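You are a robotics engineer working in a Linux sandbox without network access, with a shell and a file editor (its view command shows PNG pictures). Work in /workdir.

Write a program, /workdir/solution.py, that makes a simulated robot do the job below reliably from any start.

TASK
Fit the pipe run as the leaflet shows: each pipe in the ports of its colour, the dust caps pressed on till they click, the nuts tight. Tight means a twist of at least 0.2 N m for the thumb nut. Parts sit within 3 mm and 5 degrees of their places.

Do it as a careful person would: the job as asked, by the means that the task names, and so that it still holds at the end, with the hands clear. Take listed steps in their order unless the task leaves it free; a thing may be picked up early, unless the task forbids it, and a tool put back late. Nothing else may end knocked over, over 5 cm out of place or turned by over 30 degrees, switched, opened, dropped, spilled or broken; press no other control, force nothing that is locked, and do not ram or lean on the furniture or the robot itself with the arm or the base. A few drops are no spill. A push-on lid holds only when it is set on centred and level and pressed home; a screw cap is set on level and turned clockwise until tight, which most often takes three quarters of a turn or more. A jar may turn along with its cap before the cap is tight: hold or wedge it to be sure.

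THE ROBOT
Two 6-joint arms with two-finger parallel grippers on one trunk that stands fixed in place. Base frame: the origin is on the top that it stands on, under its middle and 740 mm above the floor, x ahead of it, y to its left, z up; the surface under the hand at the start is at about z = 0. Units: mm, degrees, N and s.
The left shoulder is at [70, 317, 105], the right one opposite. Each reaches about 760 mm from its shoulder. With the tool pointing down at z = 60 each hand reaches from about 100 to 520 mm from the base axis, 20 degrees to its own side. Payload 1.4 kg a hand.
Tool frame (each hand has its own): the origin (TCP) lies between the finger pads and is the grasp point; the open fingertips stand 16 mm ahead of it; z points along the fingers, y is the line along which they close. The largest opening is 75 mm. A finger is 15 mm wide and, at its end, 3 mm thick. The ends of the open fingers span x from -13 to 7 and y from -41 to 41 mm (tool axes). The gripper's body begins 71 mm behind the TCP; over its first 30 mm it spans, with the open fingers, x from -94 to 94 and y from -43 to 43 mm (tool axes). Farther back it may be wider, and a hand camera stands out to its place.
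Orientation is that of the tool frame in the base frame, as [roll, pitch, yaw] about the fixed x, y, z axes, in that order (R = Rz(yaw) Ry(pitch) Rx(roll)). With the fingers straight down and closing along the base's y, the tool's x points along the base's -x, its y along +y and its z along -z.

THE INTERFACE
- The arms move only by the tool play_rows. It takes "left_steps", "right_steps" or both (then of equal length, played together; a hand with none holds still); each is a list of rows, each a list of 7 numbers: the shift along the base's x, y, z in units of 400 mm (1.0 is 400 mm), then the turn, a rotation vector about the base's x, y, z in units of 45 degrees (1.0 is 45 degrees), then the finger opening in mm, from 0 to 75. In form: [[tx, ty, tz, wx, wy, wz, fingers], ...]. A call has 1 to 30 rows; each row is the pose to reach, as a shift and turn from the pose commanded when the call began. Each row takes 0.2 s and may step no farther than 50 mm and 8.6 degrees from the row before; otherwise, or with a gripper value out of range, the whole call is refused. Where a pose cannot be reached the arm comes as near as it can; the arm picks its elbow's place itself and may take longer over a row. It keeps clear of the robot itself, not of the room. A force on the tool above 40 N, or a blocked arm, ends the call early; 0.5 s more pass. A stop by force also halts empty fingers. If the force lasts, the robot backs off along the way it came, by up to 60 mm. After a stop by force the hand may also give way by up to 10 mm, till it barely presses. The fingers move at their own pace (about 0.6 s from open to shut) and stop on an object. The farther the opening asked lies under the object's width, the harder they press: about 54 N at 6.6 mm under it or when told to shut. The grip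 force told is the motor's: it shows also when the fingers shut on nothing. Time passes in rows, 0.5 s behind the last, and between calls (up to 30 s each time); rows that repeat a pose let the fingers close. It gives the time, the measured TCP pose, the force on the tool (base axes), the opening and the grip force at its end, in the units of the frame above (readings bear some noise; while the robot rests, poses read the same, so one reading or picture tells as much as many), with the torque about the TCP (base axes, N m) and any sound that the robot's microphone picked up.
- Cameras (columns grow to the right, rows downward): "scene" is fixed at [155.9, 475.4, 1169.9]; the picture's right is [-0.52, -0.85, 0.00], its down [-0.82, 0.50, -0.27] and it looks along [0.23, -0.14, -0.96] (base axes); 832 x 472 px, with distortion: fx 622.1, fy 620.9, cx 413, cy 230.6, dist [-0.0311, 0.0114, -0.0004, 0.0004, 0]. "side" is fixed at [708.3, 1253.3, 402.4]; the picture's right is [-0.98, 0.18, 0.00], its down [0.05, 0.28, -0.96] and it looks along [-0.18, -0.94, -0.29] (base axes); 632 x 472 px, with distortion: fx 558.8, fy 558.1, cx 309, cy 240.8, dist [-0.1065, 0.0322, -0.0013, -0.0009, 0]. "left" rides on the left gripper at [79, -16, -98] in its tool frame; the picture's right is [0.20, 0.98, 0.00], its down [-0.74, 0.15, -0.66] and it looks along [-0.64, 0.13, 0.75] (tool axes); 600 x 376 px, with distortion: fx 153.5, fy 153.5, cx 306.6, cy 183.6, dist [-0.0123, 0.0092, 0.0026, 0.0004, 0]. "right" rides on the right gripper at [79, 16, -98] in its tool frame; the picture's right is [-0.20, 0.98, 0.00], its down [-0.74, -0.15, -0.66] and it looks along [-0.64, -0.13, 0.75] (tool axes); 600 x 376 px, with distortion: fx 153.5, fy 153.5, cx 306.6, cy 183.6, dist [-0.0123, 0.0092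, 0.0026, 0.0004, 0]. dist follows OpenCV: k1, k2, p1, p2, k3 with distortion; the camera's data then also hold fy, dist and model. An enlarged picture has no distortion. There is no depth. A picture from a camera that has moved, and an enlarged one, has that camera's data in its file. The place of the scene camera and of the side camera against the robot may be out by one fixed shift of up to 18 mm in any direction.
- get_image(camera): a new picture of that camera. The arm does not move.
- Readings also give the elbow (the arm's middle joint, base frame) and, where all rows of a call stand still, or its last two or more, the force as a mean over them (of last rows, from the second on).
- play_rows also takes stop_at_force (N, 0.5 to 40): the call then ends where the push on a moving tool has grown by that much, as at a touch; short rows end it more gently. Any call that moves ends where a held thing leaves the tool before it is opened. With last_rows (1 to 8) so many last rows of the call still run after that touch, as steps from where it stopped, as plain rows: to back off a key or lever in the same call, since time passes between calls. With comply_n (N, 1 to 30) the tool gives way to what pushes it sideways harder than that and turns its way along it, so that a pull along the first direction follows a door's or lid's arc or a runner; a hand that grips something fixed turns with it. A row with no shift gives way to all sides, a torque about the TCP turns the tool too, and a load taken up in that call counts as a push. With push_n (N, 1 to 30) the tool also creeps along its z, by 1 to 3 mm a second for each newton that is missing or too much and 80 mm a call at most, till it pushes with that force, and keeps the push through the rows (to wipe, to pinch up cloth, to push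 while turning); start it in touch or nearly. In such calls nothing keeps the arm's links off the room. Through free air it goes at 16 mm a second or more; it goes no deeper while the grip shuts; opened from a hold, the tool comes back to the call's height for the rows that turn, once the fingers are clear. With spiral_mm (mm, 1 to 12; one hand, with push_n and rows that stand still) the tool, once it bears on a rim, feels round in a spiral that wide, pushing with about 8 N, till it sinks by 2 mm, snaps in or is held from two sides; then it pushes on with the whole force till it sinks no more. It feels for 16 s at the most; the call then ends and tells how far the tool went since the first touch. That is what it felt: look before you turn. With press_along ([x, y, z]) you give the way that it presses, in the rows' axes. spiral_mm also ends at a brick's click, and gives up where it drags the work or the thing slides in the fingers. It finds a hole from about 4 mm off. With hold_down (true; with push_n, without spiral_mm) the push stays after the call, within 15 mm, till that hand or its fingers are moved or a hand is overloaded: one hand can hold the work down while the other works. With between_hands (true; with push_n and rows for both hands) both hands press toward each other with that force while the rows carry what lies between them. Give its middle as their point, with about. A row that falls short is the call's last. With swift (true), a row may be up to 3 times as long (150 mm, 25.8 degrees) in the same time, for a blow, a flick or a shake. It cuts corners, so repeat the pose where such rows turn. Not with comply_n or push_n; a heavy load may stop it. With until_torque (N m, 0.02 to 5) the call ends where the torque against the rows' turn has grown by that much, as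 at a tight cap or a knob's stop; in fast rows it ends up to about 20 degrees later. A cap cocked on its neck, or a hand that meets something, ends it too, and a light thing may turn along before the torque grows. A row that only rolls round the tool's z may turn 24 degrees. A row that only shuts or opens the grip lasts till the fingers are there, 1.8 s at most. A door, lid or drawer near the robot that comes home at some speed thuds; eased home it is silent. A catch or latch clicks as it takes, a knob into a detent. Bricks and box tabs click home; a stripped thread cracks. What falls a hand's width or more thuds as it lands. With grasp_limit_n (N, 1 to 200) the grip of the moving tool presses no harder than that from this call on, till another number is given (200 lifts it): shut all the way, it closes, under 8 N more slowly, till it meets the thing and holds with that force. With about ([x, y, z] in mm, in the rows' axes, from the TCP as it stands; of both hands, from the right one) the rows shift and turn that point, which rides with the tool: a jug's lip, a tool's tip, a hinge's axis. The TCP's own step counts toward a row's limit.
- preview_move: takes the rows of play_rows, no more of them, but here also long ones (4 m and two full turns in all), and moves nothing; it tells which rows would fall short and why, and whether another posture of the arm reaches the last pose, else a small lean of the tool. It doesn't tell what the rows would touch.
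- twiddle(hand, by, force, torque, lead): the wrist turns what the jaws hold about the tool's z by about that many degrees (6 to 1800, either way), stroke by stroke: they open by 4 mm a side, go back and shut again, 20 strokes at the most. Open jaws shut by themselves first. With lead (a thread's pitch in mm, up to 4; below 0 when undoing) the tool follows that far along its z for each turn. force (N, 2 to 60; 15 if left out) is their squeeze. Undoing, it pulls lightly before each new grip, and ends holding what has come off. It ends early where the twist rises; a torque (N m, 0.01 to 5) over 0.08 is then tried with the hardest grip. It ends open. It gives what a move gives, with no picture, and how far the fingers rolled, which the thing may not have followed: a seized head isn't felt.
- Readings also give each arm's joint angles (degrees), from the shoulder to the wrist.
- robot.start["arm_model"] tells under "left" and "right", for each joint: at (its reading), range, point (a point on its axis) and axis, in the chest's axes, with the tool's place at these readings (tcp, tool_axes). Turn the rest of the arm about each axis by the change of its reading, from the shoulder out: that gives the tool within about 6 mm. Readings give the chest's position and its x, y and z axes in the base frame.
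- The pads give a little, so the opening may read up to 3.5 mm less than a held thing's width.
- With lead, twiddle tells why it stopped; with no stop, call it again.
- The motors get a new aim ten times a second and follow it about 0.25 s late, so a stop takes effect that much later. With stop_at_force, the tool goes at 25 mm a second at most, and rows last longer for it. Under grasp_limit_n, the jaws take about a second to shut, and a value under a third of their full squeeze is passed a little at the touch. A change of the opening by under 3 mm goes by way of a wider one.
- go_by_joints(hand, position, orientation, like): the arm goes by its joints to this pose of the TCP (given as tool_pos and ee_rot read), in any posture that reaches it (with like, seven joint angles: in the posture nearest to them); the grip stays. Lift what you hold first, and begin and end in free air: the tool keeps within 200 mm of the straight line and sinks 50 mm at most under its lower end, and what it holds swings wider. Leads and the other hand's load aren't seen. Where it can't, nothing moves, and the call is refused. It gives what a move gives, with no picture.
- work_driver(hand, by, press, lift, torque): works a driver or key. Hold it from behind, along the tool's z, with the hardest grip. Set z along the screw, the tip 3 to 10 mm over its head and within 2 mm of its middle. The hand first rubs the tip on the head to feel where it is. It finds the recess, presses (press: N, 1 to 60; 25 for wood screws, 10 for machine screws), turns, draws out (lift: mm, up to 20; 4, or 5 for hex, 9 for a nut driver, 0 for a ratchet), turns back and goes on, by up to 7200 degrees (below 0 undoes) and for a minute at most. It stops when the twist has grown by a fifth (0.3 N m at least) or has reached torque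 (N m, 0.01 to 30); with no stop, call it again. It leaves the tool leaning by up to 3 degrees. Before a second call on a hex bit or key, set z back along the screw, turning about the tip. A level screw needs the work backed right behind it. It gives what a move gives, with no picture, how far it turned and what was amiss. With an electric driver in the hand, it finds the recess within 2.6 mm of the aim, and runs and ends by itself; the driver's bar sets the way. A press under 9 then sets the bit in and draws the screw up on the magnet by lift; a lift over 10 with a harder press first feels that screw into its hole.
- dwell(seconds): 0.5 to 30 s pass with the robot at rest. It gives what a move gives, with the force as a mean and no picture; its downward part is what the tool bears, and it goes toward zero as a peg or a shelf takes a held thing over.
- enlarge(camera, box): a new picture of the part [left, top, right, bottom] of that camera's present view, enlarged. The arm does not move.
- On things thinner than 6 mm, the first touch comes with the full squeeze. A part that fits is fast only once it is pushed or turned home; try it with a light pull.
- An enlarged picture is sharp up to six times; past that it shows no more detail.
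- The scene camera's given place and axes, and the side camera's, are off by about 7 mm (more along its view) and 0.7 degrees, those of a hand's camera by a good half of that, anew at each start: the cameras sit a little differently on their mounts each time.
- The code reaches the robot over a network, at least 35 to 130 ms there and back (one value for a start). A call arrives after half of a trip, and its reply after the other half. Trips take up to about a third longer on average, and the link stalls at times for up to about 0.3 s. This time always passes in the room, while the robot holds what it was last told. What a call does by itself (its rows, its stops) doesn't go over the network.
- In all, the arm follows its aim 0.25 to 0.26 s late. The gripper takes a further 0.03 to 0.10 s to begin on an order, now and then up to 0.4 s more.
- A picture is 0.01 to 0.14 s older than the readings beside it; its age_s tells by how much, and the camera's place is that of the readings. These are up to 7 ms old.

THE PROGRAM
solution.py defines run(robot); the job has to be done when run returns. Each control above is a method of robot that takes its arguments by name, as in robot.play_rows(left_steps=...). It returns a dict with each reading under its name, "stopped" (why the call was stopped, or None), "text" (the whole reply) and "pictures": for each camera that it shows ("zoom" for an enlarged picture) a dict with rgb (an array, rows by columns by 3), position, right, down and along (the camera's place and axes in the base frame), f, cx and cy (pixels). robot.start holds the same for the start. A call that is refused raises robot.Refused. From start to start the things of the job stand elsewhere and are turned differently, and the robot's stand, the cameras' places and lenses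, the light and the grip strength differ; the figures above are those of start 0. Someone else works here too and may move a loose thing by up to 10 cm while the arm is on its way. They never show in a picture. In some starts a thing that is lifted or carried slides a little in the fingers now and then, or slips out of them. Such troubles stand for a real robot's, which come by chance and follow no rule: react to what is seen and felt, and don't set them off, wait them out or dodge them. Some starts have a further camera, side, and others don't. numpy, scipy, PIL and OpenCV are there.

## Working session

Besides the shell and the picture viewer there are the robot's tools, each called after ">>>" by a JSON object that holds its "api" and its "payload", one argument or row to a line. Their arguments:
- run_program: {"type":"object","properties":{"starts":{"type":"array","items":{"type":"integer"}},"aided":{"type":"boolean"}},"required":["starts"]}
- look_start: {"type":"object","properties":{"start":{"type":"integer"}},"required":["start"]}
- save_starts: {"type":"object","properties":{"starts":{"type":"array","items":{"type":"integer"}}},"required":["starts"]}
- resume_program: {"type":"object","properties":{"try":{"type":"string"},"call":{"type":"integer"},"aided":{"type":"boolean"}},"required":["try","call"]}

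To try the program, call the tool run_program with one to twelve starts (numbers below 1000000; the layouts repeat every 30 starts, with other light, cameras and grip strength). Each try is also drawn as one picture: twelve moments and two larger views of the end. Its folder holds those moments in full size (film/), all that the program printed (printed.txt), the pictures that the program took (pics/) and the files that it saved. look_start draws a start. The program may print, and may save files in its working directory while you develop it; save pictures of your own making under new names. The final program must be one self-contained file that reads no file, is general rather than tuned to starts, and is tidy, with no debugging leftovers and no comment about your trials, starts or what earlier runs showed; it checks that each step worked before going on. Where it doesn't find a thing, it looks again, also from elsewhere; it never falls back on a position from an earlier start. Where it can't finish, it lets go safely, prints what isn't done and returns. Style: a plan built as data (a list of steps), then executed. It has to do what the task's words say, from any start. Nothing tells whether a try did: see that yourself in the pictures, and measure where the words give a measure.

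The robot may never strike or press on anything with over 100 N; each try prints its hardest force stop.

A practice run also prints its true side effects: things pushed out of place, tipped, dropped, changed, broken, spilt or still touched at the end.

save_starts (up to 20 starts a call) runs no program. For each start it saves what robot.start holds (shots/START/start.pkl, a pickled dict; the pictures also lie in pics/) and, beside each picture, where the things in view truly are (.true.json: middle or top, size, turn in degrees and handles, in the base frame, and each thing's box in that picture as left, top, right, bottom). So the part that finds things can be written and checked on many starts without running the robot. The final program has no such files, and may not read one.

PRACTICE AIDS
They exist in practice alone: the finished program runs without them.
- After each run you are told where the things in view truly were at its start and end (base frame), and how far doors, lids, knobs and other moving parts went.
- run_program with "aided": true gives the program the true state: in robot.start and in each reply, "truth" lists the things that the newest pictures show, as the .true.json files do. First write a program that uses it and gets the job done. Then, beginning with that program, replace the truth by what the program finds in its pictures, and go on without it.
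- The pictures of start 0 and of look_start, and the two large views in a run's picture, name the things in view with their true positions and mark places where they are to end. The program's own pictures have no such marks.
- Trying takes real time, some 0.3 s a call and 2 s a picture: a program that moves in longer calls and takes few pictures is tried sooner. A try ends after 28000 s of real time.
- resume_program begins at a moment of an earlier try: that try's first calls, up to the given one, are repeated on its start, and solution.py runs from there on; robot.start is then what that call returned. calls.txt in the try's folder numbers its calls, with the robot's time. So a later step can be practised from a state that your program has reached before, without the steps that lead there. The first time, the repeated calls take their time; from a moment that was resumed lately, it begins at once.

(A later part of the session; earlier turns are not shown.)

```bash
cd /workdir; cat src/a_geom.py src/b_vision.py src/c_models.py
```

```text
from functools import lru_cache

import cv2
import numpy as np
from scipy import ndimage
from scipy.sparse.csgraph import dijkstra
from scipy.spatial import ConvexHull
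from scipy.spatial.transform import Rotation

UP = np.array([0.0, 0.0, 1.0])


# ---------------------------------------------------------------- geometry

def unit(v):
    v = np.asarray(v, float)
    return v / np.maximum(np.linalg.norm(v, axis=-1, keepdims=True), 1e-9)


def turn(vector):
    """Rotation matrix of a rotation vector in degrees."""
    return cv2.Rodrigues(np.radians(np.asarray(vector, float)))[0]


def turn_of(R):
    """Rotation vector of a rotation matrix, in degrees."""
    return Rotation.from_matrix(R).as_rotvec(degrees=True)


def pose(p=(0, 0, 0), R=None):
    T = np.eye(4)
    T[:3, 3] = p
    if R is not None:
        T[:3, :3] = R
    return T


def flat_pose(x, y, z, yaw):
    return pose((x, y, z), turn((0, 0, yaw)))


def inv(T):
    return pose(-T[:3, :3].T @ T[:3, 3], T[:3, :3].T)


def place(T, points):
    return np.asarray(points, float) @ T[:3, :3].T + T[:3, 3]


def nudge(d):
    """The pose of a small shift (mm) and turn (degrees)."""
    return pose(d[:3], turn(d[3:6]))


def nudge_of(T):
    return np.r_[T[:3, 3], turn_of(T[:3, :3])]


def shifted(T, by):
    """The pose moved in the frame that it is given in."""
    return pose(by) @ T


def backed(T, by):
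    """The tool's pose, or each of a stack of them, drawn back along its fingers."""
    return T @ pose((0, 0, -by))


def raised(T, by):
    return shifted(T, by * UP)


def yaw_of(T):
    return np.degrees(np.arctan2(T[1, 0], T[0, 0]))


def tilt_of(T):
    return np.degrees(np.arccos(np.clip(T[2, 2], -1, 1)))


def wrap(angle, period=360.0):
    return (angle + period / 2) % period - period / 2


# ---------------------------------------------------------------- the arms' kinematics

SIDE = {"left": 1.0, "right": -1.0}
UPPER_ARM, FOREARM, FOREARM_BEND, WRIST_LINK = 264.0, 252.24, 13.76, 74.0
SHOULDER_OUT, SHOULDER_UP = 20.0, 105.0
TCP_FROM_WRIST = np.array([44.0, 0.0, 166.3])
TOOL_DOWN = np.diag([-1.0, 1.0, -1.0])
JOINT_LOW = np.array([-148.0, -88.0, 2.0, -88.0, -88.0, -118.0])
JOINT_HIGH = np.array([148.0, 118.0, 175.0, 88.0, 88.0, 118.0])


def arm_foot(hand):
    return np.array([60.0, 300.0 * SIDE[hand], 0.0])


def joints_of(hand, reading):
    """Six joint angles with the same sense for both arms."""
    a, s = reading, -SIDE[hand]
    return np.array([s * a[0], a[1], a[3], a[4], s * (90.0 - a[5]), -s * a[6]])


def chain(hand, q):
    """The tool's pose, and each joint's place and axis."""
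    R = turn((0, 0, q[0]))
    side = R[:, 1]
    shoulder = arm_foot(hand) + R @ (SHOULDER_OUT, 0.0, SHOULDER_UP)
    elbow = shoulder + R @ turn((0, q[1], 0)) @ (0.0, 0.0, UPPER_ARM)
    knuckle = elbow + R @ turn((0, q[1] + q[2] - FOREARM_BEND, 0)) @ (0.0, 0.0, FOREARM)
    R = R @ turn((0, q[1] + q[2] + q[3] - 180.0, 0))
    wrist = knuckle - WRIST_LINK * R[:, 2]
    swing = R[:, 0]
    R = R @ turn((q[4], 0, 0))
    roll = R[:, 2]
    R = R @ turn((0, 0, q[5])) @ TOOL_DOWN
    places = np.array([arm_foot(hand), shoulder, elbow, knuckle, wrist, wrist])
    return pose(wrist + R @ TCP_FROM_WRIST, R), places, np.array([UP, side, side, side, swing, roll])


def forward(hand, q):
    return chain(hand, q)[0]


def inverse(hand, T):
    """Joint angles for one tool pose or a stack of them, elbow up; not a number where the arm is too short."""
    R = T[..., :3, :3] @ TOOL_DOWN
    w = T[..., :3, 3] - T[..., :3, :3] @ TCP_FROM_WRIST - arm_foot(hand)
    base = np.arctan2(w[..., 1], w[..., 0])
    c, s = np.cos(base)[..., None], np.sin(base)[..., None]
    ahead, side = c * R[..., 0, :] + s * R[..., 1, :], c * R[..., 1, :] - s * R[..., 0, :]
    swing, roll = np.arcsin(np.clip(-side[..., 2], -1, 1)), np.arctan2(side[..., 0], side[..., 1])
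    pitch = np.arctan2(ahead[..., 2], R[..., 2, 2])
    out = np.hypot(w[..., 0], w[..., 1]) + WRIST_LINK * np.sin(pitch) - SHOULDER_OUT
    up = w[..., 2] + WRIST_LINK * np.cos(pitch) - SHOULDER_UP
    cosine = (out ** 2 + up ** 2 - UPPER_ARM ** 2 - FOREARM ** 2) / (2 * UPPER_ARM * FOREARM)
    bend = np.arccos(np.where(np.abs(cosine) > 1, np.nan, cosine))
    lean = np.arctan2(out, up) - np.arctan2(FOREARM * np.sin(bend), UPPER_ARM + FOREARM * cosine)
    elbow = bend + np.radians(FOREARM_BEND)
    return np.degrees(np.stack([base, lean, elbow, pitch + np.pi - lean - elbow, swing, roll], -1))


def joint_room(q):
    """Degrees left to the nearest limit, a straight elbow or a wrist swung right over; -99 where out of reach."""
    return np.nan_to_num(np.minimum(q - JOINT_LOW - (0, 0, 20, 0, 10, 0), JOINT_HIGH - q - (0, 0, 0, 0, 10, 0)).min(-1), nan=-99)


def weight_torques(q):
    """About what the arm's own weight loads each joint with, in N m."""
    lean, forearm = np.radians(q[..., 1]), np.radians(q[..., 1] + q[..., 2] - FOREARM_BEND)
    pitch, swing = np.radians(q[..., 1] + q[..., 2] + q[..., 3] - 180), np.radians(q[..., 4])
    wrist = -(1.0 + 0.6 * np.cos(swing)) * np.sin(pitch)
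    elbow = wrist + 5.1 * np.sin(forearm)
    return np.stack([0 * lean, elbow + 7.9 * np.sin(lean), elbow, wrist, -0.6 * np.sin(swing) * np.cos(pitch), 0 * lean], -1)


def jacobian(hand, q):
    """Shift (mm) and turn (degrees) of the tool, in base axes, for one degree of each joint."""
    T, places, axes = chain(hand, q)
    return np.vstack([np.radians(np.cross(axes, T[:3, 3] - places)).T, axes.T])


# ---------------------------------------------------------------- pictures

TABLE_RGB = np.array([196.0, 154.0, 112.0])


def colour_features(rgb):
    """Lightness and two opponent colours, in which contrast depends little on the light."""
    root = np.log(np.asarray(rgb, np.float32) + np.float32(25.0))
    r, g, b = root[..., 0], root[..., 1], root[..., 2]
    return np.stack([(r + g + b) / 3, 1.5 * (r - g), 1.2 * ((r + g) / 2 - b)], -1).astype(np.float32)


def likeness(rgb, colour):
    """How nearly each pixel has this colour, from 0 to 1. A colour far from the bench's counts in shade and glare too."""
    features, colour, best = colour_features(rgb), np.asarray(colour, float), 0.0
    vivid = np.ptp(colour) > 70 and np.linalg.norm((colour_features(colour) - colour_features(TABLE_RGB))[1:]) > 0.5
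    for shade in (colour, 0.55 * colour, 0.8 * colour + 60) if vivid else (colour,):
        wanted = colour_features(shade)
        chroma = min(0.075 + 0.2 * np.linalg.norm(wanted[1:]), 0.5 * np.linalg.norm((wanted - colour_features(TABLE_RGB))[1:]))
        off = (features - wanted) / np.float32([0.27, chroma, chroma])
        best = np.maximum(best, np.exp(-0.25 * (off ** 2).sum(-1) ** 2))
    return best


class Picture:
    def __init__(self, data):
        self.rgb = np.asarray(data["rgb"])
        self.size = np.array(self.rgb.shape[1::-1])
        self.focal = np.array([data["f"], data.get("fy", data["f"])])
        self.centre = np.array([data["cx"], data["cy"]]) - 0.5
        self.dist = np.asarray(data.get("dist", np.zeros(5)), float)
        axes = np.array([data["right"], data["down"], data["along"]]).T
        self.given = pose(data["position"], Rotation.from_matrix(axes).as_matrix())
        self.features = colour_features(self.rgb)
        self.slopes = {}

    def pixels(self, points):
        """Pixels of points in the camera's frame; far outside for those out of view."""
        depth = points[..., 2]
        x, y = points[..., 0] / np.maximum(depth, 1e-3), points[..., 1] / np.maximum(depth, 1e-3)
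        r2 = x * x + y * y
        if self.dist.any():
            k1, k2, p1, p2, k3 = self.dist
            s = np.minimum(r2, 7.0)
            gain = 1 + s * (k1 + s * (k2 + s * k3))
            x, y = x * gain + 2 * p1 * x * y + p2 * (s + 2 * x * x), y * gain + p1 * (s + 2 * y * y) + 2 * p2 * x * y
        uv = np.stack([x, y], -1) * self.focal + self.centre
        return np.where(((depth > 1) & (r2 < 9))[..., None], uv, -1e4)

    def rays(self, uv):
        K = np.array([[self.focal[0], 0, self.centre[0]], [0, self.focal[1], self.centre[1]], [0, 0, 1]])
        xy = cv2.undistortPoints(np.asarray(uv, float).reshape(-1, 1, 2), K, self.dist).reshape(-1, 2)
        return np.c_[xy, np.ones(len(xy))]

    def inside(self, uv, margin=2.0):
        return ((uv >= margin) & (uv <= self.size - 1 - margin)).all(-1)

    def white_gain(self):
        """The gain that gives the bench's wood its usual colour, or None where too little of it shows."""
        rgb = self.rgb[::4, ::4].reshape(-1, 3) + 1.0
        warm, deep = rgb[:, 0] / rgb[:, 1], rgb[:, 1] / rgb[:, 2]
        wood = (warm > 1.12) & (warm < 1.48) & (deep > 1.18) & (deep < 1.7) & (rgb[:, 0] > 90)
        return TABLE_RGB / np.median(rgb[wood], 0) if wood.mean() > 0.12 else None

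    def uncovered(self, camera, scene):
        """A mask of the pixels on which none of a list of (solids, pose) shows."""
        mask = np.ones(self.rgb.shape[:2], np.float32)
        for solids, T in scene:
            view = inv(camera) @ T
            for solid in solids:
                uv = self.pixels(place(view, solid.outline(inv(view)[:3, 3])[0]))
                uv = uv[uv[:, 0] > -9e3]
                if len(uv) > 2:
                    cv2.fillConvexPoly(mask, cv2.convexHull(uv.round().astype(np.int32)), 0)
        return cv2.erode(mask, np.ones((3, 3)))

    def slope(self, blur):
        """Gradients of the features, scaled so that a sharp step reads as its height."""
        blur = 1.2 * 1.5 ** round(np.log(max(blur, 1.2) / 1.2) / np.log(1.5))
        if blur not in self.slopes:
            soft = cv2.GaussianBlur(self.features, (0, 0), blur)
            gain = 2.5 * np.hypot(blur, 1.0) / 8
            self.slopes[blur] = [cv2.Sobel(soft, cv2.CV_32F, a, 1 - a, scale=gain) for a in (1, 0)]
        return self.slopes[blur]


def sample(image, uv):
    """The image's values at an array of pixels that has two leading axes."""
    uv = uv.astype(np.float32)
    return cv2.remap(image, uv[..., 0], uv[..., 1], cv2.INTER_LINEAR, borderMode=cv2.BORDER_CONSTANT)


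# ---------------------------------------------------------------- solids

class Solid:
    """A convex piece of one colour. Its edges count in a fit by their trust, which may vary along them.

    rough is how far the real edges may lie from the model's; shade how much darker its sides look than its top."""

    def __init__(self, colour, trust, rough=0.6, shade=0.28):
        self.colour, self.rough, self.shade = colour, rough, shade
        self.trust = trust if callable(trust) else lambda points: np.full(len(points), float(trust))


class Hull(Solid):
    def __init__(self, corners, colour=None, trust=0.0):
        super().__init__(colour, trust)
        self.corners = np.asarray(corners, float)
        hull = ConvexHull(self.corners)
        self.planes = np.unique(hull.equations.round(6), axis=0)
        self.middle = self.corners.mean(0)
        self.reach = np.linalg.norm(self.corners - self.middle, axis=1).max()
        on = np.abs(self.corners @ self.planes[:, :3].T + self.planes[:, 3]) < 1e-3
        points, tangents = [], []
        for i, j in zip(*np.nonzero(np.triu(on.astype(int) @ on.T >= 2, 1))):
            a, b = self.corners[i], self.corners[j]
            count = max(int(np.linalg.norm(b - a) / 1.5), 1)
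            points.append(a + np.outer((np.arange(count) + 0.5) / count, b - a))
            tangents.append(np.tile(unit(b - a), (count, 1)))
        self.edges = np.vstack(points), np.vstack(tangents)

    def outline(self, eye):
        return self.edges

    def hit(self, eye, rays):
        """How far along each ray it is met, and the normal there."""
        speed = rays @ self.planes[:, :3].T
        with np.errstate(divide="ignore", invalid="ignore"):
            t = -(self.planes[:, :3] @ eye + self.planes[:, 3]) / speed
        entry = np.where(speed < 0, t, -np.inf)
        near, far = entry.max(1), np.where(speed >= 0, t, np.inf).min(1)
        return np.where((near < far) & (near > 0), near, np.inf), self.planes[entry.argmax(1), :3]

    def bounds(self):
        """Pose, half sizes and roundness of the box or cylinder that stands for it as an obstacle."""
        low, high = self.corners.min(0), self.corners.max(0)
        return pose((low + high) / 2), (high - low) / 2, False


def box(xs, ys, zs, colour=None, trust=0.0):
    return Hull([(x, y, z) for x in xs for y in ys for z in zs], colour, trust)


class Rod(Solid):
    """A cylinder from a to b. Only the listed ends (0 for a, 1 for b) show a rim."""

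    def __init__(self, a, b, radius, colour=None, trust=0.0, rims=(0, 1), **finish):
        super().__init__(colour, trust, **finish)
        self.a, self.b, self.radius, self.rims = np.asarray(a, float), np.asarray(b, float), radius, rims
        self.length, self.axis = np.linalg.norm(self.b - self.a), unit(self.b - self.a)
        self.middle, self.reach = (self.a + self.b) / 2, np.hypot(radius, self.length / 2)

    def outline(self, eye):
        away = eye - self.a - self.axis * ((eye - self.a) @ self.axis) + 1e-6
        u = unit(away)
        v = np.cross(self.axis, u)
        angle = np.linspace(0, 2 * np.pi, int(max(24, 6 * self.radius)), endpoint=False)[:, None]
        points = [(self.a, self.b)[end] + self.radius * (u * np.cos(angle) + v * np.sin(angle)) for end in self.rims]
        tangents = [v * np.cos(angle) - u * np.sin(angle) for _ in self.rims]
        cosine = min(self.radius / np.linalg.norm(away), 1.0)
        along = self.a + np.outer(np.arange(0.75, self.length - 0.5, 1.0), self.axis)
        for sign in (-1, 1):
            points.append(along + self.radius * (u * cosine + sign * v * np.sqrt(1 - cosine ** 2)))
            tangents.append(np.tile(self.axis, (len(along), 1)))
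        return np.vstack(points), np.vstack(tangents)

    def hit(self, eye, rays):
        start, speed = (eye - self.a) @ self.axis, rays @ self.axis
        o, d = eye - self.a - start * self.axis, rays - np.outer(speed, self.axis)
        a, b = (d * d).sum(1) + 1e-12, d @ o
        square = b * b - a * (o @ o - self.radius ** 2)
        root = np.sqrt(np.maximum(square, 0))
        ends = (np.array([[0.0], [self.length]]) - start) / np.where(np.abs(speed) < 1e-9, 1e-9, speed)
        wall = (-b - root) / a
        near, far = np.maximum(wall, ends.min(0)), np.minimum((-b + root) / a, ends.max(0))
        normal = np.where((wall > ends.min(0))[:, None], (o + d * wall[:, None]) / self.radius,
                          -np.sign(speed)[:, None] * self.axis)
        return np.where((square > 0) & (near < far) & (near > 0), near, np.inf), normal

    def bounds(self):
        across = unit(np.cross(self.axis, np.eye(3)[np.abs(self.axis).argmin()]))
        axes = np.c_[across, np.cross(self.axis, across), self.axis]
        return pose(self.middle, axes), np.array([self.radius, self.radius, self.length / 2]), True


def post(x, y, low, high, radius, colour=None, trust=0.0, rims=(0, 1), **finish):
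< truncated lines 351-514 >
...is not None:
        return refine(edges, start, guess, prior, 3.0)
    starts, step = coarse_search(edges, guess, np.linalg.cholesky(spread), tries)
    fits = []
    for first in starts:
        fit = refine(edges, guess @ nudge(first), guess, prior, 1.5 * step)
        again = visible(fit.pose)
        fits.append(refine(again, fit.pose, guess, prior, 2.0) if again else fit)
    return max(fits, key=merit)


def spread_of(*sigmas):
    return np.diag(np.square(np.asarray(sigmas, float)))


def carry_over(T):
    """Turns a nudge in the frame T into the same motion as a nudge in the frame that T is given in."""
    R, (x, y, z) = T[:3, :3], np.radians(T[:3, 3])
    return np.block([[R, np.array([[0, -z, y], [z, 0, -x], [-y, x, 0]]) @ R], [np.zeros((3, 3)), R]])


# ---------------------------------------------------------------- finding a coloured shape on the bench

def match_pattern(pictures, masks, camera, gain, kind, count):
    """Up to count upright poses at which the kind's colour shows within its outline and not around it, best first."""
    inner, outer, step = kind.inner, kind.outer, kind.grain
    ticks = np.arange(-720.0, 720.0, step)
    x, y = np.meshgrid(ticks + camera[0, 3], ticks + camera[1, 3])
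    level = place(inv(camera), np.stack([x, y, 0 * x + kind.sight], -1))
    plan = np.max([sample(likeness(p.rgb * gain, kind.colour) * mask, p.pixels(level)) for p, mask in zip(pictures, masks)], 0)
    seeds = np.argwhere(cv2.dilate(plan, np.ones((5, 5)))[::2, ::2] > 0.5)[:, ::-1] * 2.0
    if not len(seeds):
        return []
    seeds = seeds[::1 + len(seeds) // 8000]
    yaws = np.arange(0.0, 180.0, 180.0 if kind.round else 4.0)
    plan, scores = cv2.blur(plan, (2, 2)), []
    for yaw in yaws:
        R = turn((0, 0, yaw))[:2, :2] / step
        within, around = (sample(plan, seeds[:, None] + 0.5 + points @ R.T).mean(1) for points in (inner, outer))
        scores.append(within - 0.8 * around)
    best, score, found = np.argmax(scores, 0), np.max(scores, 0), []
    while len(found) < count and score.max() > 0.3:
        k = score.argmax()
        T = flat_pose(*(seeds[k] * step + ticks[0] + camera[:2, 3]), kind.stand, yaws[best[k]])
        found.append(T)
        offset = np.abs((seeds - seeds[k]) * step @ T[:2, :2])
        score[(offset < np.abs(outer).max(0)).all(1)] = 0
    return found


# ---------------------------------------------------------------- what the things look like

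RGB = {"red": (190, 68, 62), "yellow": (216, 180, 54), "blue": (62, 87, 156), "green": (60, 132, 76),
       "purple": (123, 74, 146), "grey": (122, 120, 119), "plate": (136, 149, 84), "dark": (50, 50, 50),
       "black": (62, 59, 58), "brown": (134, 88, 58), "cream": (218, 208, 182), "cap": (190, 56, 52),
       "nut": (190, 185, 180), "brass": (130, 92, 40), "finger": (55, 53, 50), "tray": (203, 197, 186),
       "paper": (225, 218, 200), "steel": (130, 130, 130)}

PLATE_TOP, PORT_TOP, PORT_FLOOR, NIPPLE_TOP, PEDESTAL_TOP, STUD_TOP = 13.0, 34.0, 19.0, 46.3, 40.0, 107.5
PORTS = {"red": (105.0, -30.0), "yellow": (105.0, 0.0), "blue": (105.0, 30.0),
         "green": (148.0, -15.0), "purple": (148.0, 15.0)}
NIPPLE, STUD = (148.0, 61.0), (45.0, 56.0)
BLOCK_HEIGHT = {"black": 18.0, "brown": 24.0, "cream": 16.0}
LOWER_GROOVES, UPPER_GROOVES = (-30.0, 0.0, 30.0), (-15.0, 15.0)
GROOVES = {"black": ((), LOWER_GROOVES), "brown": (LOWER_GROOVES, UPPER_GROOVES), "cream": (UPPER_GROOVES, ())}
PIPE_RADIUS, BEND = 6.0, 18.0


def base_solids():
    solids = [box((-180, 180), (-95, 95), (0, PLATE_TOP), RGB["plate"], lambda p: 0.5 * (p[:, 2] > PLATE_TOP - 0.1))]
    for end in (-1, 1):
        solids.append(box((end * 88, end * 168), (-78, 78), (PLATE_TOP, PORT_TOP), RGB["grey"],
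                          lambda p: 1.0 * (p[:, 2] > PLATE_TOP + 0.1)))
        solids.append(box((end * 34, end * 56), (-68, 68), (PLATE_TOP, PEDESTAL_TOP), RGB["plate"],
                          lambda p: 0.5 * (p[:, 2] > PLATE_TOP + 0.1)))
        for colour, (x, y) in PORTS.items():
            solids.append(post(end * x, y, PORT_TOP, PORT_TOP + 0.3, 12.0, RGB[colour], 2.0, rims=(1,)))
            solids.append(post(end * x, y, PORT_TOP, PORT_TOP + 0.35, 6.8, RGB["dark"], 1.0, rims=(1,)))
        for side in (-1, 1):
            solids.append(post(end * NIPPLE[0], side * NIPPLE[1], PORT_TOP, NIPPLE_TOP, 6.0, RGB["brass"],
                               lambda p: 0.7 * (p[:, 2] < NIPPLE_TOP - 3), (0,)))
            solids.append(post(end * STUD[0], side * STUD[1], PEDESTAL_TOP, STUD_TOP, 4.0, None, 0.5, ()))
    return solids


def block_solids(colour):
    """The long side runs along x, with the origin in the middle of the underside."""
    height = BLOCK_HEIGHT[colour]

    def trust(p):
        grooved = np.zeros(len(p), bool)
        for level, grooves in zip((0.0, height), GROOVES[colour]):
            for x in grooves:
                grooved |= (np.abs(p[:, 0] - x) < 7) & (np.abs(p[:, 2] - level) < 0.1)
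        return np.where(grooved, 0.0, np.where(p[:, 2] < 0.1, 0.6, 1.0))
    holes = [post(x, 0, height - 1, height + 0.05, 4.6, 0.45 * np.array(RGB[colour]), 1.5, (1,)) for x in (-STUD[1], STUD[1])]
    return [box((-68, 68), (-11, 11), (0, height), RGB[colour], trust)] + holes


def pipe_height(colour):
    return 39.0 if PORTS[colour][0] < 120 else 63.0


def pipe_bands(colour):
    half = PORTS[colour][0]
    return np.array([(-half + 20, -half + 44), (-26, 26), (half - 44, half - 20)])


def pipe_solids(colour):
    """The bar runs along x, with the origin in the middle of its axis and the legs below."""
    half, height = PORTS[colour][0], pipe_height(colour)
    marks = np.r_[BEND - half, pipe_bands(colour).ravel(), half - BEND]
    solids = []
    for k in range(7):
        band = k % 2 == 1
        solids.append(Rod((marks[k], 0, 0), (marks[k + 1], 0, 0), PIPE_RADIUS - 0.1,
                          RGB[colour] if band else None, 1.5 if band else 0.8, (0, 1) if band else ()))
    for end in (-1, 1):
        arc = [(end * (half - BEND + BEND * np.sin(a)), 0, BEND * (np.cos(a) - 1)) for a in np.linspace(0, np.pi / 2, 5)]
        solids += [Rod(a, b, PIPE_RADIUS, None, 0.8, ()) for a, b in zip(arc, arc[1:])]
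        solids.append(post(end * half, 0, -height, -BEND, PIPE_RADIUS, None, 1.2, (0,)))
    return solids


def cap_solids():
    return [post(0, 0, 0, 17.5, 8.82, RGB["cap"], 1.0, rough=0.3, shade=0.0)]


def nut_solids():
    """The lobed wheel counts as a rough cylinder. The collar under it never shows from above."""
    return [post(0, 0, 5, 20, 13.0, RGB["steel"], lambda p: np.where(p[:, 2] > 19.9, 1.0, 0.45), rough=0.9, shade=0.1),
            post(0, 0, 19, 20.05, 4.35, RGB["dark"], 2.0, (1,), rough=0.4), post(0, 0, 0, 5, 9.0)]


# Cuts through a finger: tool z, x of its back edge, and y of its inner and outer face beyond half the opening.
FINGER = np.array([(16.0, -4.4, 0.0, 2.75), (14.0, -6.4, 0.0, 3.1), (-11.2, -29.6, 0.7, 7.45),
                   (-46.0, -57.4, 3.1, 22.0), (-58.0, -94.0, 3.5, 28.0)])
FINGER_FRONT = 7.0


@lru_cache(64)
def gripper_solids(opening):
    """The fingers and the gripper's body in the tool's frame."""
    solids = [box((-94, 12), (-55, 55), (-90, -58), RGB["finger"]), post(-44, 0, -170, -90, 34, RGB["finger"])]
    for side in (-1, 1):
        for cuts in (FINGER[:3], FINGER[2:4], FINGER[3:]):
            corners = [(x, side * (y + opening / 2), z) for z, back, *faces in cuts for x in (back, FINGER_FRONT) for y in faces]
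            solids.append(Hull(corners, RGB["finger"], lambda p: 1.0 * (p[:, 2] > 0) + 0.5 * (p[:, 2] > -10) + 0.3 * (p[:, 2] > -35)))
    return solids


def gripper_balls(hand, opening):
    """Balls (x, y, z, radius) on the fingers, the gripper's body and its camera, in the tool's frame."""
    balls = []
    for z in np.r_[16:-12:-4, -12:-59:-7.5]:
        back, inner, outer = (np.interp(-z, -FINGER[:, 0], FINGER[:, k]) for k in (1, 2, 3))
        cut = [(x, outer) for x in np.linspace(back, FINGER_FRONT, 2 + int((FINGER_FRONT - back) / 7))]
        cut += [(back, inner), (FINGER_FRONT, inner)]
        balls += [(x, side * (y + opening / 2), z, 0.5 + max(0.0, -z) / 25) for x, y in cut for side in (-1, 1)]
    wide = max(50.0, opening / 2 + 24)
    balls += [(x, y, -68, 10) for x in np.linspace(-88, 6, 9) for y in np.linspace(-wide, wide, 9)]
    balls += [(-44, 0, z, 52) for z in (-112, -140)] + [(x, -16 * SIDE[hand], -116, 12) for x in (15, 35, 55)]
    return np.array(balls + [(86, -17 * SIDE[hand], -106, 26)], float)


def camera_mount(hand):
    s = SIDE[hand]
    axes = np.array([[0.203 * s, -0.7385, -0.6431], [0.9792, 0.153 * s, 0.1332 * s], [0.0, -0.6567, 0.7541]])
    return pose((78.7, -16.3 * s, -98.4), Rotation.from_matrix(axes).as_matrix())


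def lattice(xs, ys):
    return np.array([(x, y) for x in xs for y in ys], float)


def ring(radius, count=12):
    angles = np.linspace(0, 2 * np.pi, count, endpoint=False)
    return radius * np.c_[np.cos(angles), np.sin(angles)]


def grip(x, z, lean=0.0, roll=0.0, pad=9.0):
    """The tool's pose with this point of a part between its pads, leaning about the closing line and the part's x."""
    return pose((x, 0, z), turn((roll, 0, 0)) @ turn((0, lean, 0)) @ TOOL_DOWN) @ pose((0, 0, -pad))


class Kind:
    """A sort of thing: its solids, the pattern by which it is spotted from above, and how it may be held.

    The pattern is seen at the height sight: the colour shows at the points inner and not at the points outer.
    stand is the height of its origin when it stands upright. tips are the points that lead the way into its seat."""

    def __init__(self, name, solids, colour=None, inner=(), outer=(), sight=0.0, grain=2.5,
                 stand=0.0, width=0.0, tips=(), grips=(), balls=()):
        self.name, self.solids, self.colour = name, solids, colour
        self.inner, self.outer, self.sight, self.grain = inner, outer, sight, grain
        self.stand, self.width, self.tips, self.balls = stand, width, np.array(tips, float), np.array(balls, float)
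        self.round = len(tips) == 1
        ends = np.array([place(T, [-half, half]) for T, half, _ in (solid.bounds() for solid in solids)]).reshape(-1, 3)
        self.low, self.high = ends.min(0), ends.max(0)
        self.turns = np.array([flat_pose(0, 0, 0, a) for a in range(0, 360, 10 if self.round else 180)])
        self.grips, self.grip_costs = np.array([g for g, _ in grips]), np.array([cost for _, cost in grips])
        self.square = np.array([stand > 0 or abs(g[2, 1]) < 0.01 for g in self.grips])

    def around(self, T, slack):
        """Points all over the box that holds a thing of this kind at this pose, with this much room to spare."""
        xs, ys, zs = (np.linspace(a - slack, b + slack, n) for a, b, n in zip(self.low, self.high, (9, 5, 2)))
        return place(T, [(x, y, z) for x in xs for y in ys for z in zs])

    def lifted(self, T, pattern):
        """Where the points of a pattern lie on a thing at this pose."""
        return place(T, np.c_[pattern, np.full(len(pattern), self.sight - self.stand)])


def low_grips(tips_up, places, leans, roll=0.0):
    """Grips, each with a cost, on a part that lies on the bench, with the fingertips this far above its underside."""
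    grips = []
    for lean in leans:
        corners = place(grip(0, 0, lean), [(FINGER_FRONT, 0, 16), (FINGER[0, 1], 0, 16)])
        grips += [(pose((0, 0, tips_up)) @ pose(R=turn((roll, 0, 0))) @ grip(x, -corners[:, 2].min(), lean),
                   abs(lean) / 8 + abs(x) / 20 + abs(roll) / 3) for x in places]
    return grips


def cap_kind():
    return Kind("dust cap", cap_solids(), RGB["cap"], np.vstack([ring(2, 4), ring(5, 6)]), ring(24), 10.0, width=18.0,
                tips=[(0, 0, 0)], grips=low_grips(4.5, [0], range(-32, 41, 4)), balls=[(0, 0, 9, 12)])


def nut_kind():
    return Kind("thumb nut", nut_solids(), RGB["nut"], ring(9), ring(29), 17.0, width=26.0,
                tips=[(0, 0, 0)], grips=low_grips(5.0, [0], range(-32, 41, 4)), balls=[(0, 0, 12, 15)])


def block_kind(colour):
    height, along = BLOCK_HEIGHT[colour], np.linspace(-60, 60, 13)
    outer = np.vstack([lattice(along, (-27, 27)), lattice((-84, 84), (-6, -3, 0, 3, 6))])
    balls = [(x, y, z, 3) for x in np.linspace(-65, 65, 12) for y in (-8, 8) for z in (3, height - 3)]
    grips = low_grips(10.0 if height > 20 else 4.5, (0, -16, 16, -32, 32), range(-32, 41, 4))
    for roll in (-24, -16, -8, -1, 1, 8, 16, 24):
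        grips += low_grips(max(height - 14, 4 + abs(roll) / 4), (0, -28, 28, -56, 56), range(-32, 41, 8), roll)
    return Kind(colour + " block", block_solids(colour), RGB[colour], lattice(along, (-5, 5)), outer, 0.6 * height,
                width=22.0, tips=[(-STUD[1], 0, 0), (STUD[1], 0, 0)], grips=grips, balls=balls)


def pipe_kind(colour):
    half, height = PORTS[colour][0], pipe_height(colour)
    bands = np.concatenate([np.linspace(a + 4, b - 4, 6) for a, b in pipe_bands(colour)])
    outer = np.vstack([lattice(bands, (-16, 16)), lattice((-42, -36, 36, 42), (-1, 0, 1))])
    balls = [(x, 0, 0, 7) for x in np.linspace(-half + 8, half - 8, 25)]
    balls += [(x, 0, z, 7) for x in (-half, half) for z in np.linspace(7 - height, -10, 6)]
    places = (-21, -8, -66, 8, -82) if half < 120 else (-78, -92, -21, -108, -124)
    grips = [(grip(x, 0, lean, roll, 7.0), k + abs(lean) / 10 + abs(roll) / 12) for k, x in enumerate(places)
             for lean in range(-32, 41, 8) for roll in range(-80, 81, 8)]
    return Kind(colour + " pipe", pipe_solids(colour), RGB[colour], lattice(bands, (0,)), outer, height + 3, stand=height,
                width=2 * PIPE_RADIUS, tips=[(-half, 0, -height), (half, 0, -height)], grips=grips, balls=balls)


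KINDS = {"cap": cap_kind(), "nut": nut_kind(), **{c: block_kind(c) for c in BLOCK_HEIGHT}, **{c: pipe_kind(c) for c in PORTS}}
FIXTURE = Kind("base plate", base_solids(), RGB["plate"],
               np.vstack([lattice((-70, -20, 0, 20, 70), (-75, -40, 0, 40, 75)), lattice((-165, -130, 130, 165), (-87, 87))]),
               np.vstack([lattice((-135, 135), (-45, 0, 45)), lattice((-140, -50, 50, 140), (-122, 122)), lattice((-205, 205), (-50, 50))]),
               PLATE_TOP + 4, 5.0)

# The workplace as it is laid out around the base plate, whose y points to the leaflet and the wall behind it.
TRAY = Kind("tray", [box((-92.5, 92.5), (-162, 162), (0, 16), RGB["tray"], lambda p: 1.0 * (p[:, 2] > 0.1))])
LEAFLET = Kind("leaflet", [box((-210, 210), (0, 3), (0, 297), RGB["paper"], 1.0), box((-205, 205), (4, 120), (40, 285))])
ROOM = Kind("room", [box((-1500, 1500), (392, 500), (0, 1200)), box((-1500, 1500), (365, 400), (380, 1200)),
                     box((740, 1400), (-110, 400), (0, 70)), box((870, 1400), (175, 400), (0, 280)),
                     box((-1400, -700), (-200, 400), (0, 110))])
TRAY_PLACE, LEAFLET_PLACE = pose((-315, 35, 0)), pose((0, 182, 5), turn((-30.5, 0, 0)))
BENCH_AREA = lattice(np.arange(-580, 721, 20), np.arange(-320, 371, 20))
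```

```bash
cd /workdir; sed -n 185,360p src/b_vision.py; cat src/d_world.py src/e_space.py
```

```text
        return pose(self.middle, axes), np.array([self.radius, self.radius, self.length / 2]), True


def post(x, y, low, high, radius, colour=None, trust=0.0, rims=(0, 1), **finish):
    return Rod((x, y, low), (x, y, high), radius, colour, trust, rims, **finish)


def cast(scene, eye, rays):
    """Distance and expected features (not a number where unknown) along unit rays into a list of (solids, pose)."""
    with np.errstate(divide="ignore"):
        depth = np.where(rays[:, 2] < 0, -eye[2] / rays[:, 2], np.inf)
    rgb = np.where(np.isfinite(depth)[:, None], TABLE_RGB, np.nan)
    for solids, T in scene:
        local_eye, local_rays = place(inv(T), eye), rays @ T[:3, :3]
        for solid in solids:
            to = solid.middle - local_eye
            near = np.nonzero(to @ to - (local_rays @ to) ** 2 < solid.reach ** 2)[0]
            if len(near):
                t, normal = solid.hit(local_eye, local_rays[near])
                first = t < depth[near]
                depth[near[first]] = t[first]
                light = 1 - solid.shade * (1 - normal[first] @ T[2, :3])
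                rgb[near[first]] = np.nan if solid.colour is None else np.outer(light, solid.colour)
    return depth, colour_features(rgb)


# ---------------------------------------------------------------- fitting a model to pictures

FINEST = 1.0


class Edges:
    """The edges of a body that one picture should show, with the contrast expected across each."""

    def __init__(self, picture, camera, solids, T, others, spacing=5.0):
        self.picture, self.view = picture, inv(camera)
        eye = camera[:3, 3]
        parts = [(s, *s.outline(place(inv(T), eye))) for s in solids]
        points, tangents = np.vstack([p[1] for p in parts]), np.vstack([p[2] for p in parts])
        trust = np.concatenate([p[0].trust(p[1]) for p in parts])
        rough = np.concatenate([np.full(len(p[1]), p[0].rough) for p in parts])
        uv = picture.pixels(place(self.view @ T, points))
        keep = (trust > 0) & picture.inside(uv, 3)
        points, tangents, trust, rough, uv = points[keep], tangents[keep], trust[keep], rough[keep], uv[keep]
        world = place(T, points)
        distance = np.linalg.norm(world - eye, axis=1)
        rays = (world - eye) / distance[:, None]
        along = unit(picture.pixels(place(self.view @ T, points + 0.05 * tangents)) - uv)
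        normal = np.c_[along[:, 1], -along[:, 0]]
        across = unit(np.cross(tangents @ T[:3, :3].T, rays))
        across *= np.sign(((picture.pixels(place(self.view, world + 0.05 * across)) - uv) * normal).sum(1))[:, None]
        gap = np.maximum(0.6, 1.2 * distance / picture.focal[0])[:, None]
        scene = [(solids, T)] + list(others)
        beside = np.vstack([unit(world + k * across - eye) for k in (-0.03, 0.03, -gap, gap)])
        depth, colour = cast(scene, eye, beside)
        depth, colour = depth.reshape(4, -1), colour.reshape(4, -1, 3)
        seen = depth[:2].max(0) > distance - 0.6
        seen &= np.abs(((tangents @ T[:3, :3].T) * rays).sum(1)) < 0.97
        hidden = cast(others, eye, np.vstack([unit(world + k * across - eye) for k in (-2 * gap, 2 * gap)]))[0]
        seen &= hidden.reshape(2, -1).min(0) > distance - 12
        contrast = colour[3] - colour[2]
        strength = np.linalg.norm(contrast, axis=1)
        seen &= ~(strength < 0.08)
        index = np.nonzero(seen)[0]
        cell = np.c_[uv[index] // spacing, np.round(2 * np.abs(normal[index, 0]))]
        index = index[np.unique(cell, axis=0, return_index=True)[1]] if len(index) else index
        self.points, self.normal, self.known = points[index], normal[index], np.isfinite(strength[index])
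        self.contrast = np.nan_to_num(unit(contrast[index])).astype(np.float32)
        self.trust = trust[index] * np.where(self.known, np.clip(np.nan_to_num(strength[index]) / 0.4, 0.3, 1), 0.5)
        self.rough = rough[index] * picture.focal[0] / distance[index]
        self.finest = max(1.5, FINEST * np.median(self.rough)) if len(index) else 1.5

    def project(self, T):
        """Pixels of the edge points, and how they move with a nudge of the body in its own frame."""
        M = self.view @ T
        uv = self.picture.pixels(place(M, self.points))
        moves = [(self.picture.pixels(place(M @ step, self.points)) - uv) / 0.01 for step in SMALL_NUDGES]
        return uv, np.clip(np.stack(moves, -1), -500, 500)

    def response(self, uv, blur, rows=slice(None)):
        """How strongly the picture shows each expected edge at these pixels (edges by candidates)."""
        gx, gy = self.picture.slope(blur)
        n = self.normal[rows, None, :].astype(np.float32)
        sx, sy = sample(gx, uv), sample(gy, uv)
        g, lateral = sx * n[..., :1] + sy * n[..., 1:], sx * n[..., 1:] - sy * n[..., :1]
        size = np.linalg.norm(g, axis=-1)
        signed = (g * self.contrast[rows, None, :]).sum(-1)
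        value = np.where(self.known[rows, None], signed - 0.3 * (size - np.abs(signed)), size)
        return np.maximum(value - 0.5 * np.linalg.norm(lateral, axis=-1), 0)


SMALL_NUDGES = [nudge(0.01 * row) for row in np.eye(6)]


def firmness(response):
    return response ** 2 / (response ** 2 + 0.12 ** 2)


class Fit:
    def __init__(self, T, info, support, count):
        self.pose, self.info, self.support, self.count = T, info, support, count


def coarse_search(edges, T, root, keep):
    """The few nudges within about three sigmas at which the pictures show the edges best."""
    views = [(e, *e.project(T)) for e in edges]
    A = np.vstack([(J @ root).reshape(-1, 6) for _, _, J in views])
    _, spread, directions = np.linalg.svd(A / np.sqrt(len(A) / 2), full_matrices=False)
    step = max(1.5, spread[0] / 4, (spread[:3].prod() / 25) ** (1 / 3), spread[3] / 1.5)
    axes = [np.arange(-int(3 * s / step), int(3 * s / step) + 1) * step / s for s in spread[:3]]
    grid = np.stack(np.meshgrid(*axes, indexing="ij"), -1)
    nudges = grid.reshape(-1, 3) @ directions[:3] @ root.T
    score, weight = np.zeros(len(nudges)), 0.0
    stride = max(1, len(A) // 500)
    for e, uv, J in views:
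        rows = slice(None, None, stride)
        found = e.response(uv[rows, None, :] + np.einsum("nik,ck->nci", J[rows], nudges), 0.7 * step, rows)
        score += e.trust[rows] @ (found / (found + 0.25))
        weight += e.trust[rows].sum()
    score = score.reshape(grid.shape[:3]) / weight * (1 - 0.012 * (grid ** 2).sum(-1))
    peaks = np.nonzero((score == ndimage.maximum_filter(score, 3)).ravel() & (score.ravel() >= 0.7 * score.max()))[0]
    return nudges[peaks[np.argsort(-score.ravel()[peaks])[:keep]]], step


def refine(edges, T, guess, prior, reach):
    """Draws the model's edges onto the nearest ones in the pictures, looking ever less far (in pixels) for them."""
    for _ in range(12):
        H, b, support, weight = np.zeros((6, 6)), np.zeros(6), 0.0, 0.0
        for e in edges:
            width = max(reach, e.finest)
            offsets = np.linspace(-2.5, 2.5, 21) * width
            uv, J = e.project(T)
            found = e.response(uv[:, None, :] + e.normal[:, None, :] * offsets[:, None], width / 2)
            peak = (found[:, 1:-1] >= found[:, :-2]) & (found[:, 1:-1] > found[:, 2:])
            merit = peak * found[:, 1:-1] / (found[:, 1:-1] + 0.25) * np.exp(-0.25 * (offsets[1:-1] / width) ** 2)
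            k, rows = merit.argmax(1) + 1, np.arange(len(uv))
            low, top, high = found[rows, k - 1], found[rows, k], found[rows, k + 1]
            miss = offsets[k] + 0.25 * width * np.clip(0.5 * (high - low) / (2 * top - low - high + 1e-6), -1, 1)
            w = e.trust * firmness(top) * (merit.max(1) > 0) / (1 + (miss / (0.8 * width)) ** 2) ** 2
            row = np.einsum("ni,nik->nk", e.normal, J)
            precision = w / (1.0 + e.rough ** 2) / max(1.0, 0.75 * width / e.finest)
            H += row.T @ (row * precision[:, None])
            b += row.T @ (precision * miss)
            support, weight = support + w.sum(), weight + e.trust.sum()
        step = np.linalg.solve(H + prior, b - prior @ nudge_of(inv(guess) @ T))
        T = T @ nudge(step)
        if reach <= 1.5 and step @ H @ step < 0.05:
            break
        reach *= 0.7
    return Fit(T, H, support / weight, weight)


def fit_body(pictures, camera, solids, guess, spread, others=(), tries=3, spacing=5.0, start=None):
    """A body's pose from pictures by one camera. spread is the guess's covariance, as a nudge in its own frame.

    With start, a pose that already lies about right in the pictures, there is no search."""
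    def visible(T):
        edges = [Edges(p, camera, solids, T, others, spacing) for p in pictures]
        return [e for e in edges if len(e.points) > 3]

    def merit(fit):
        off = nudge_of(inv(guess) @ fit.pose)
        return fit.support * min(1.0, fit.count / 15) - 0.004 * off @ prior @ off

    edges, prior = visible(guess if start is None else start), np.linalg.inv(spread)
    if not edges:
        return Fit(guess, np.zeros((6, 6)), 0.0, 0.0)
    if start is not None:
        return refine(edges, start, guess, prior, 3.0)
    starts, step = coarse_search(edges, guess, np.linalg.cholesky(spread), tries)
    fits = []
    for first in starts:
        fit = refine(edges, guess @ nudge(first), guess, prior, 1.5 * step)
        again = visible(fit.pose)
        fits.append(refine(again, fit.pose, guess, prior, 2.0) if again else fit)
    return max(fits, key=merit)


# ---------------------------------------------------------------- what is known of the scene

# What lies between an arm's readings and the truth, with the usual value and spread of each term.
FOOT, ZEROS, SAG, TIP, MOUNT, LOCAL = slice(0, 6), slice(6, 11), slice(11, 14), slice(14, 17), slice(17, 23), slice(23, 29)
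ARM_TERMS = np.array([3, -3, -3, -0.15, -1, 0, 0, 0.3, 0, 0, 0, 0.055, 0.03, 0.3, -1, 0, -2, 1, 0, 3] + [0] * 9, float)
ARM_SPREAD = np.array([9, 5, 3.5, 0.4, 0.6, 0.5, 0.8, 0.8, 3, 2, 3.5, 0.03, 0.06, 0.15, 1.5, 1.5, 1.5,
                       5, 5, 5, 0.35, 0.35, 0.35, 1.0, 1.0, 1.0, 0.25, 0.25, 0.25])


def joint_errors(q, terms):
    shoulder, elbow, wrist = terms[SAG]
    return np.r_[0, terms[ZEROS]] + weight_torques(q) * (0, shoulder, elbow, wrist, wrist, 0)


def arm_ends(hand, terms):
    """The poses that go before and behind the nominal chain."""
    foot = arm_foot(hand)
    return pose(foot) @ nudge(terms[FOOT]) @ pose(-foot), pose(terms[TIP]) @ nudge(terms[LOCAL])


class Thing:
    """Its pose is given in its parent: an arm's tool, another thing, or the bench for None."""

    def __init__(self, kind, T, parent=None):
        self.kind, self.pose, self.parent = kind, T, parent
        self.slot, self.fitted = None, False

    def where(self):
        return self.pose if self.parent is None else self.parent.where() @ self.pose


class Scene:
    """Keeps the things' poses and the arms' calibration, as one Kalman filter over all that the hand cameras see."""

    def __init__(self, arms):
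        self.arms, self.things = arms, []
        for k, arm in enumerate(arms):
            arm.slot = slice(k * len(ARM_TERMS), (k + 1) * len(ARM_TERMS))
        self.cover = np.diag(np.tile(ARM_SPREAD ** 2, len(arms)))

    def put(self, thing, T, parent, spread):
        """Adds the thing, or forgets what was known of it, and gives it this pose."""
        if thing.slot is None:
            thing.slot = slice(len(self.cover), len(self.cover) + 6)
            self.cover = np.pad(self.cover, (0, 6))
        if thing not in self.things:
            self.things.append(thing)
        thing.pose, thing.parent = T, parent
        self.cover[thing.slot, :] = self.cover[:, thing.slot] = 0
        self.cover[thing.slot, thing.slot] = spread
        return thing

    def loosen(self, thing, spread):
        self.cover[thing.slot, thing.slot] += spread

    def drop(self, thing):
        self.things.remove(thing)
        if thing.slot.stop == len(self.cover):
            self.cover, thing.slot = self.cover[:-6, :-6].copy(), None

    def drift(self, arm):
        """The part of the calibration that holds only nearby fades with the way gone since the last look."""
        gone = nudge_of(inv(arm.last_look) @ arm.where())
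        keep = 0.95 * np.exp(-np.linalg.norm(gone[:3]) / 120 - np.linalg.norm(gone[3:]) / 25)
        local = np.arange(len(self.cover))[arm.slot][LOCAL]
        arm.terms[LOCAL] *= keep
        self.cover[local, :] *= keep
        self.cover[:, local] *= keep
        self.cover[local, local] += (1 - keep ** 2) * ARM_SPREAD[LOCAL] ** 2
        arm.last_look = arm.where()

    def sensitivity(self, arm, thing):
        """How the thing seems nudged, as this arm's camera sees it, by an error in each term of the filter."""
        H, back = np.zeros((6, len(self.cover))), inv(thing.where()) @ arm.camera()
        owners = [thing]
        while owners[-1].parent is not None:
            owners.append(owners[-1].parent)
        for owner in owners:
            if isinstance(owner, Thing) and owner.slot is not None:
                H[:, owner.slot] = carry_over(inv(thing.where()) @ owner.where())
        for moved in self.arms:
            if moved is arm or moved in owners:
                for k in range(len(ARM_TERMS)):
                    moved.terms[k] += 0.01
                    H[:, moved.slot.start + k] = nudge_of(back @ inv(arm.camera()) @ thing.where()) / 0.01
                    moved.terms[k] -= 0.01
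        return H

    def in_view(self, arm, but=None):
        """All else that is known, as a list of (solids, pose)."""
        others = [(t.kind.solids, t.where()) for t in self.things if t is not but and t.kind is not ROOM]
        return others + self.robot_solids(arm) * (but is None or but.kind.name != "fingers")

    def robot_solids(self, arm, q=None):
        """The whole robot as a list of (solids, pose), with this arm at the readings q if they are given."""
        return [(POLE, np.eye(4))] + [part for each in self.arms for part in each.solids(q if each is arm else None)]

    def measure(self, arm, thing, pictures, start=None):
        H = self.sensitivity(arm, thing)
        spread = H @ self.cover @ H.T + spread_of(0.02, 0.02, 0.02, 0.005, 0.005, 0.005)
        fit = fit_body(pictures, arm.camera(), thing.kind.solids, thing.where(), spread, self.in_view(arm, thing), start=start)
        fit.sensitivity, fit.spread = H, spread
        return fit

    def accept(self, arm, thing, fit):
        seen = inv(arm.camera()) @ fit.pose
        gain = self.cover @ fit.sensitivity.T @ np.linalg.inv(fit.spread)
        for _ in range(3):
            change = gain @ nudge_of(inv(thing.where()) @ arm.camera() @ seen)
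            for each in self.arms:
                each.terms += change[each.slot]
            for each in self.things:
                each.pose = each.pose @ nudge(change[each.slot])
        left = np.linalg.inv(np.linalg.inv(fit.spread) + 0.3 * fit.info)
        self.cover -= gain @ (fit.spread - left) @ gain.T
        self.cover = (self.cover + self.cover.T) / 2


# ---------------------------------------------------------------- keeping clear

BULK_ALLOWANCE = np.array([0.0, 5.0, 0.0])
POLE = [post(-8, 0, 0, 75, 56), Rod((-8, 0, 0), (-110, 0, 800), 34)]


def foot_solids(hand):
    x, y, _ = arm_foot(hand)
    return [box((x - 38, x + 38), (y - 102, y + 102), (0, 4)), post(x, y, 0, 65, 40), post(x, y, 65, 150, 56)]


class Obstacles:
    """Boxes and cylinders, from a list of (solids, pose)."""

    def __init__(self, scene):
        parts = [(T, *solid.bounds()) for solids, T in scene for solid in solids]
        parts = [(T @ inner, half, is_round) for T, inner, half, is_round in parts if half.min() > 0.6]
        self.frames, self.half, self.round = (np.array(column) for column in zip(*parts))

    def distances(self, points, rows=slice(None)):
        """From each obstacle to each point."""
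        frames, half = self.frames[rows], self.half[rows, None, :]
        local = np.abs((points - frames[:, None, :3, 3]) @ frames[:, :3, :3])
        is_round = self.round[rows]
        local[is_round, :, 0] = np.hypot(local[is_round, :, 0], local[is_round, :, 1])
        local -= half
        local[is_round, :, 1] = -99
        return np.sqrt((np.maximum(local, 0) ** 2).sum(-1)) + np.minimum(local.max(-1), 0)

    def gap(self, balls, enough=25.0):
        """The least gap to any of the balls, if under enough."""
        middle = balls[:, :3].mean(0)
        reach = (np.linalg.norm(balls[:, :3] - middle, axis=1) + balls[:, 3]).max()
        near = np.nonzero(self.distances(middle[None])[:, 0] < reach + enough)[0]
        return min(enough, (self.distances(balls[:, :3], near) - balls[:, 3]).min()) if len(near) else enough


def place_balls(T, balls):
    return np.c_[place(T, balls[:, :3]), balls[:, 3]]


class Space:
    """The room that one arm has while the other rests, with its fingers at some opening and perhaps a load between them."""

    def __init__(self, scene, arm, opening, ignore=None, load=None):
        self.arm = arm
        self.things = [(t.kind.solids, t.where()) for t in scene.things if t is not ignore and t.parent is not arm]
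        fixed = [(POLE, np.eye(4))] + [(foot_solids(a.hand), arm_ends(a.hand, a.terms)[0]) for a in scene.arms]
        for other in scene.arms:
            if other is not arm:
                tool = other.where(other.rest)
                balls = np.vstack([other.link_balls(other.rest), place_balls(tool, gripper_balls(other.hand, 0)[-6:])])
                fixed += [([post(x, y, z - r, z + r, r + 8) for x, y, z, r in balls], np.eye(4)),
                          ([box((-100, 18), (-72, 72), (-95, 20))], tool)]
        self.obstacles = Obstacles(self.things + fixed)
        balls = gripper_balls(arm.hand, opening)
        self.groups = [balls[balls[:, 2] > -20], balls[balls[:, 2] <= -20]] + ([] if load is None else [load])

    def gaps(self, q):
        """The room around the fingers, that around the rest of the arm with its load, and the height over the bench."""
        T, links = self.arm.where(q), self.arm.link_balls(q)
        fingers, *rest = [place_balls(T, balls) for balls in self.groups]
        hand = np.vstack([fingers] + rest)
        own = np.linalg.norm(hand[::3, None, :3] - links[None, :4, :3], axis=-1) - hand[::3, None, 3] - links[:4, 3]
        bulk = min([own.min()] + [self.obstacles.gap(balls) for balls in rest + [links[2:]]])
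        return np.array([self.obstacles.gap(fingers), bulk, (hand[:, 2] - hand[:, 3]).min()])

    def gap(self, q):
        """The room for travel, for which a third of the height over the bench counts."""
        return (self.gaps(q) * (1, 1, 1 / 3)).min() if joint_room(q) > -1 else -99.0

    def open_between(self, a, b, margin):
        steps = self.arm.rows_between(a, b, 22.0, 6.0)[:-1]
        return all(self.gap(q) >= margin for q in steps[len(steps) // 2::-1] + steps[len(steps) // 2 + 1:]) if steps else True

    def gate(self, q):
        """Readings a little above or behind q at which the arm has room all round, or as much as can be had."""
        T, first = self.arm.where(q), self.gap(q)
        best, most = q, first
        for by in (12, 25, 45, 70):
            for other in self.arm.joints(np.array([raised(T, by), backed(T, by)])):
                if most < 16 and self.gap(other) > most + 2 and self.open_between(q, other, first - 1):
                    best, most = other, self.gap(other)
        return best

    def route(self, start, goal):
        """Joint readings to pass on a short way from start to goal that keeps clear of everything."""
        margin = min(14.0, max(2.0, min(self.gap(start), self.gap(goal)) - 1.5))
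        if self.open_between(start, goal, margin):
            return [goal]
        for scatter in (0, 25, 80):
            nodes = [start, goal] + [q for q in self.stopovers(start, goal, scatter) if self.gap(q) >= margin + 4]
            nodes = np.array(nodes)
            lengths = np.linalg.norm((nodes[:, None] - nodes) * (1, 1.3, 1, 0.6, 0.6, 0.3), axis=-1) + 4
            checked = {(0, 1)}
            lengths[0, 1] = lengths[1, 0] = np.inf
            for _ in range(60):
                before = dijkstra(lengths, indices=0, return_predecessors=True)[1]
                if before[1] < 0:
                    break
                way = [1]
                while way[0] != 0:
                    way.insert(0, before[way[0]])
                for i, j in zip(way, way[1:]):
                    if (i, j) not in checked and not self.open_between(nodes[i], nodes[j], margin):
                        lengths[i, j] = lengths[j, i] = np.inf
                        break
                    checked.add((i, j))
                else:
                    return list(nodes[way[1:]])
        raise Trouble(f"no free way for the {self.arm.hand} arm")

    def stopovers(self, start, goal, scatter):
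        """Postures raised above the straight way and drawn in toward the arm's foot, and some at random."""
        hand, found = self.arm.hand, []
        for share in (0.0, 0.5, 1.0):
            q = start + share * (goal - start)
            T, inward = forward(hand, q), -turn((0, 0, q[0]))[:, 0]
            found += [inverse(hand, shifted(T, up * UP + back * inward)) for up in (25, 55, 95, 150) for back in (0, 70, 160)]
            found.append(np.r_[q[0], HOME[1:5], q[5]])
        found = [np.clip(q, JOINT_LOW + 3, JOINT_HIGH - 3) for q in found if np.isfinite(q).all()]
        chance = np.random.default_rng(scatter)
        return found + [found[chance.integers(len(found))] + chance.normal(0, (20, 12, 12, 12, 20, 45)) for _ in range(scatter)]
```

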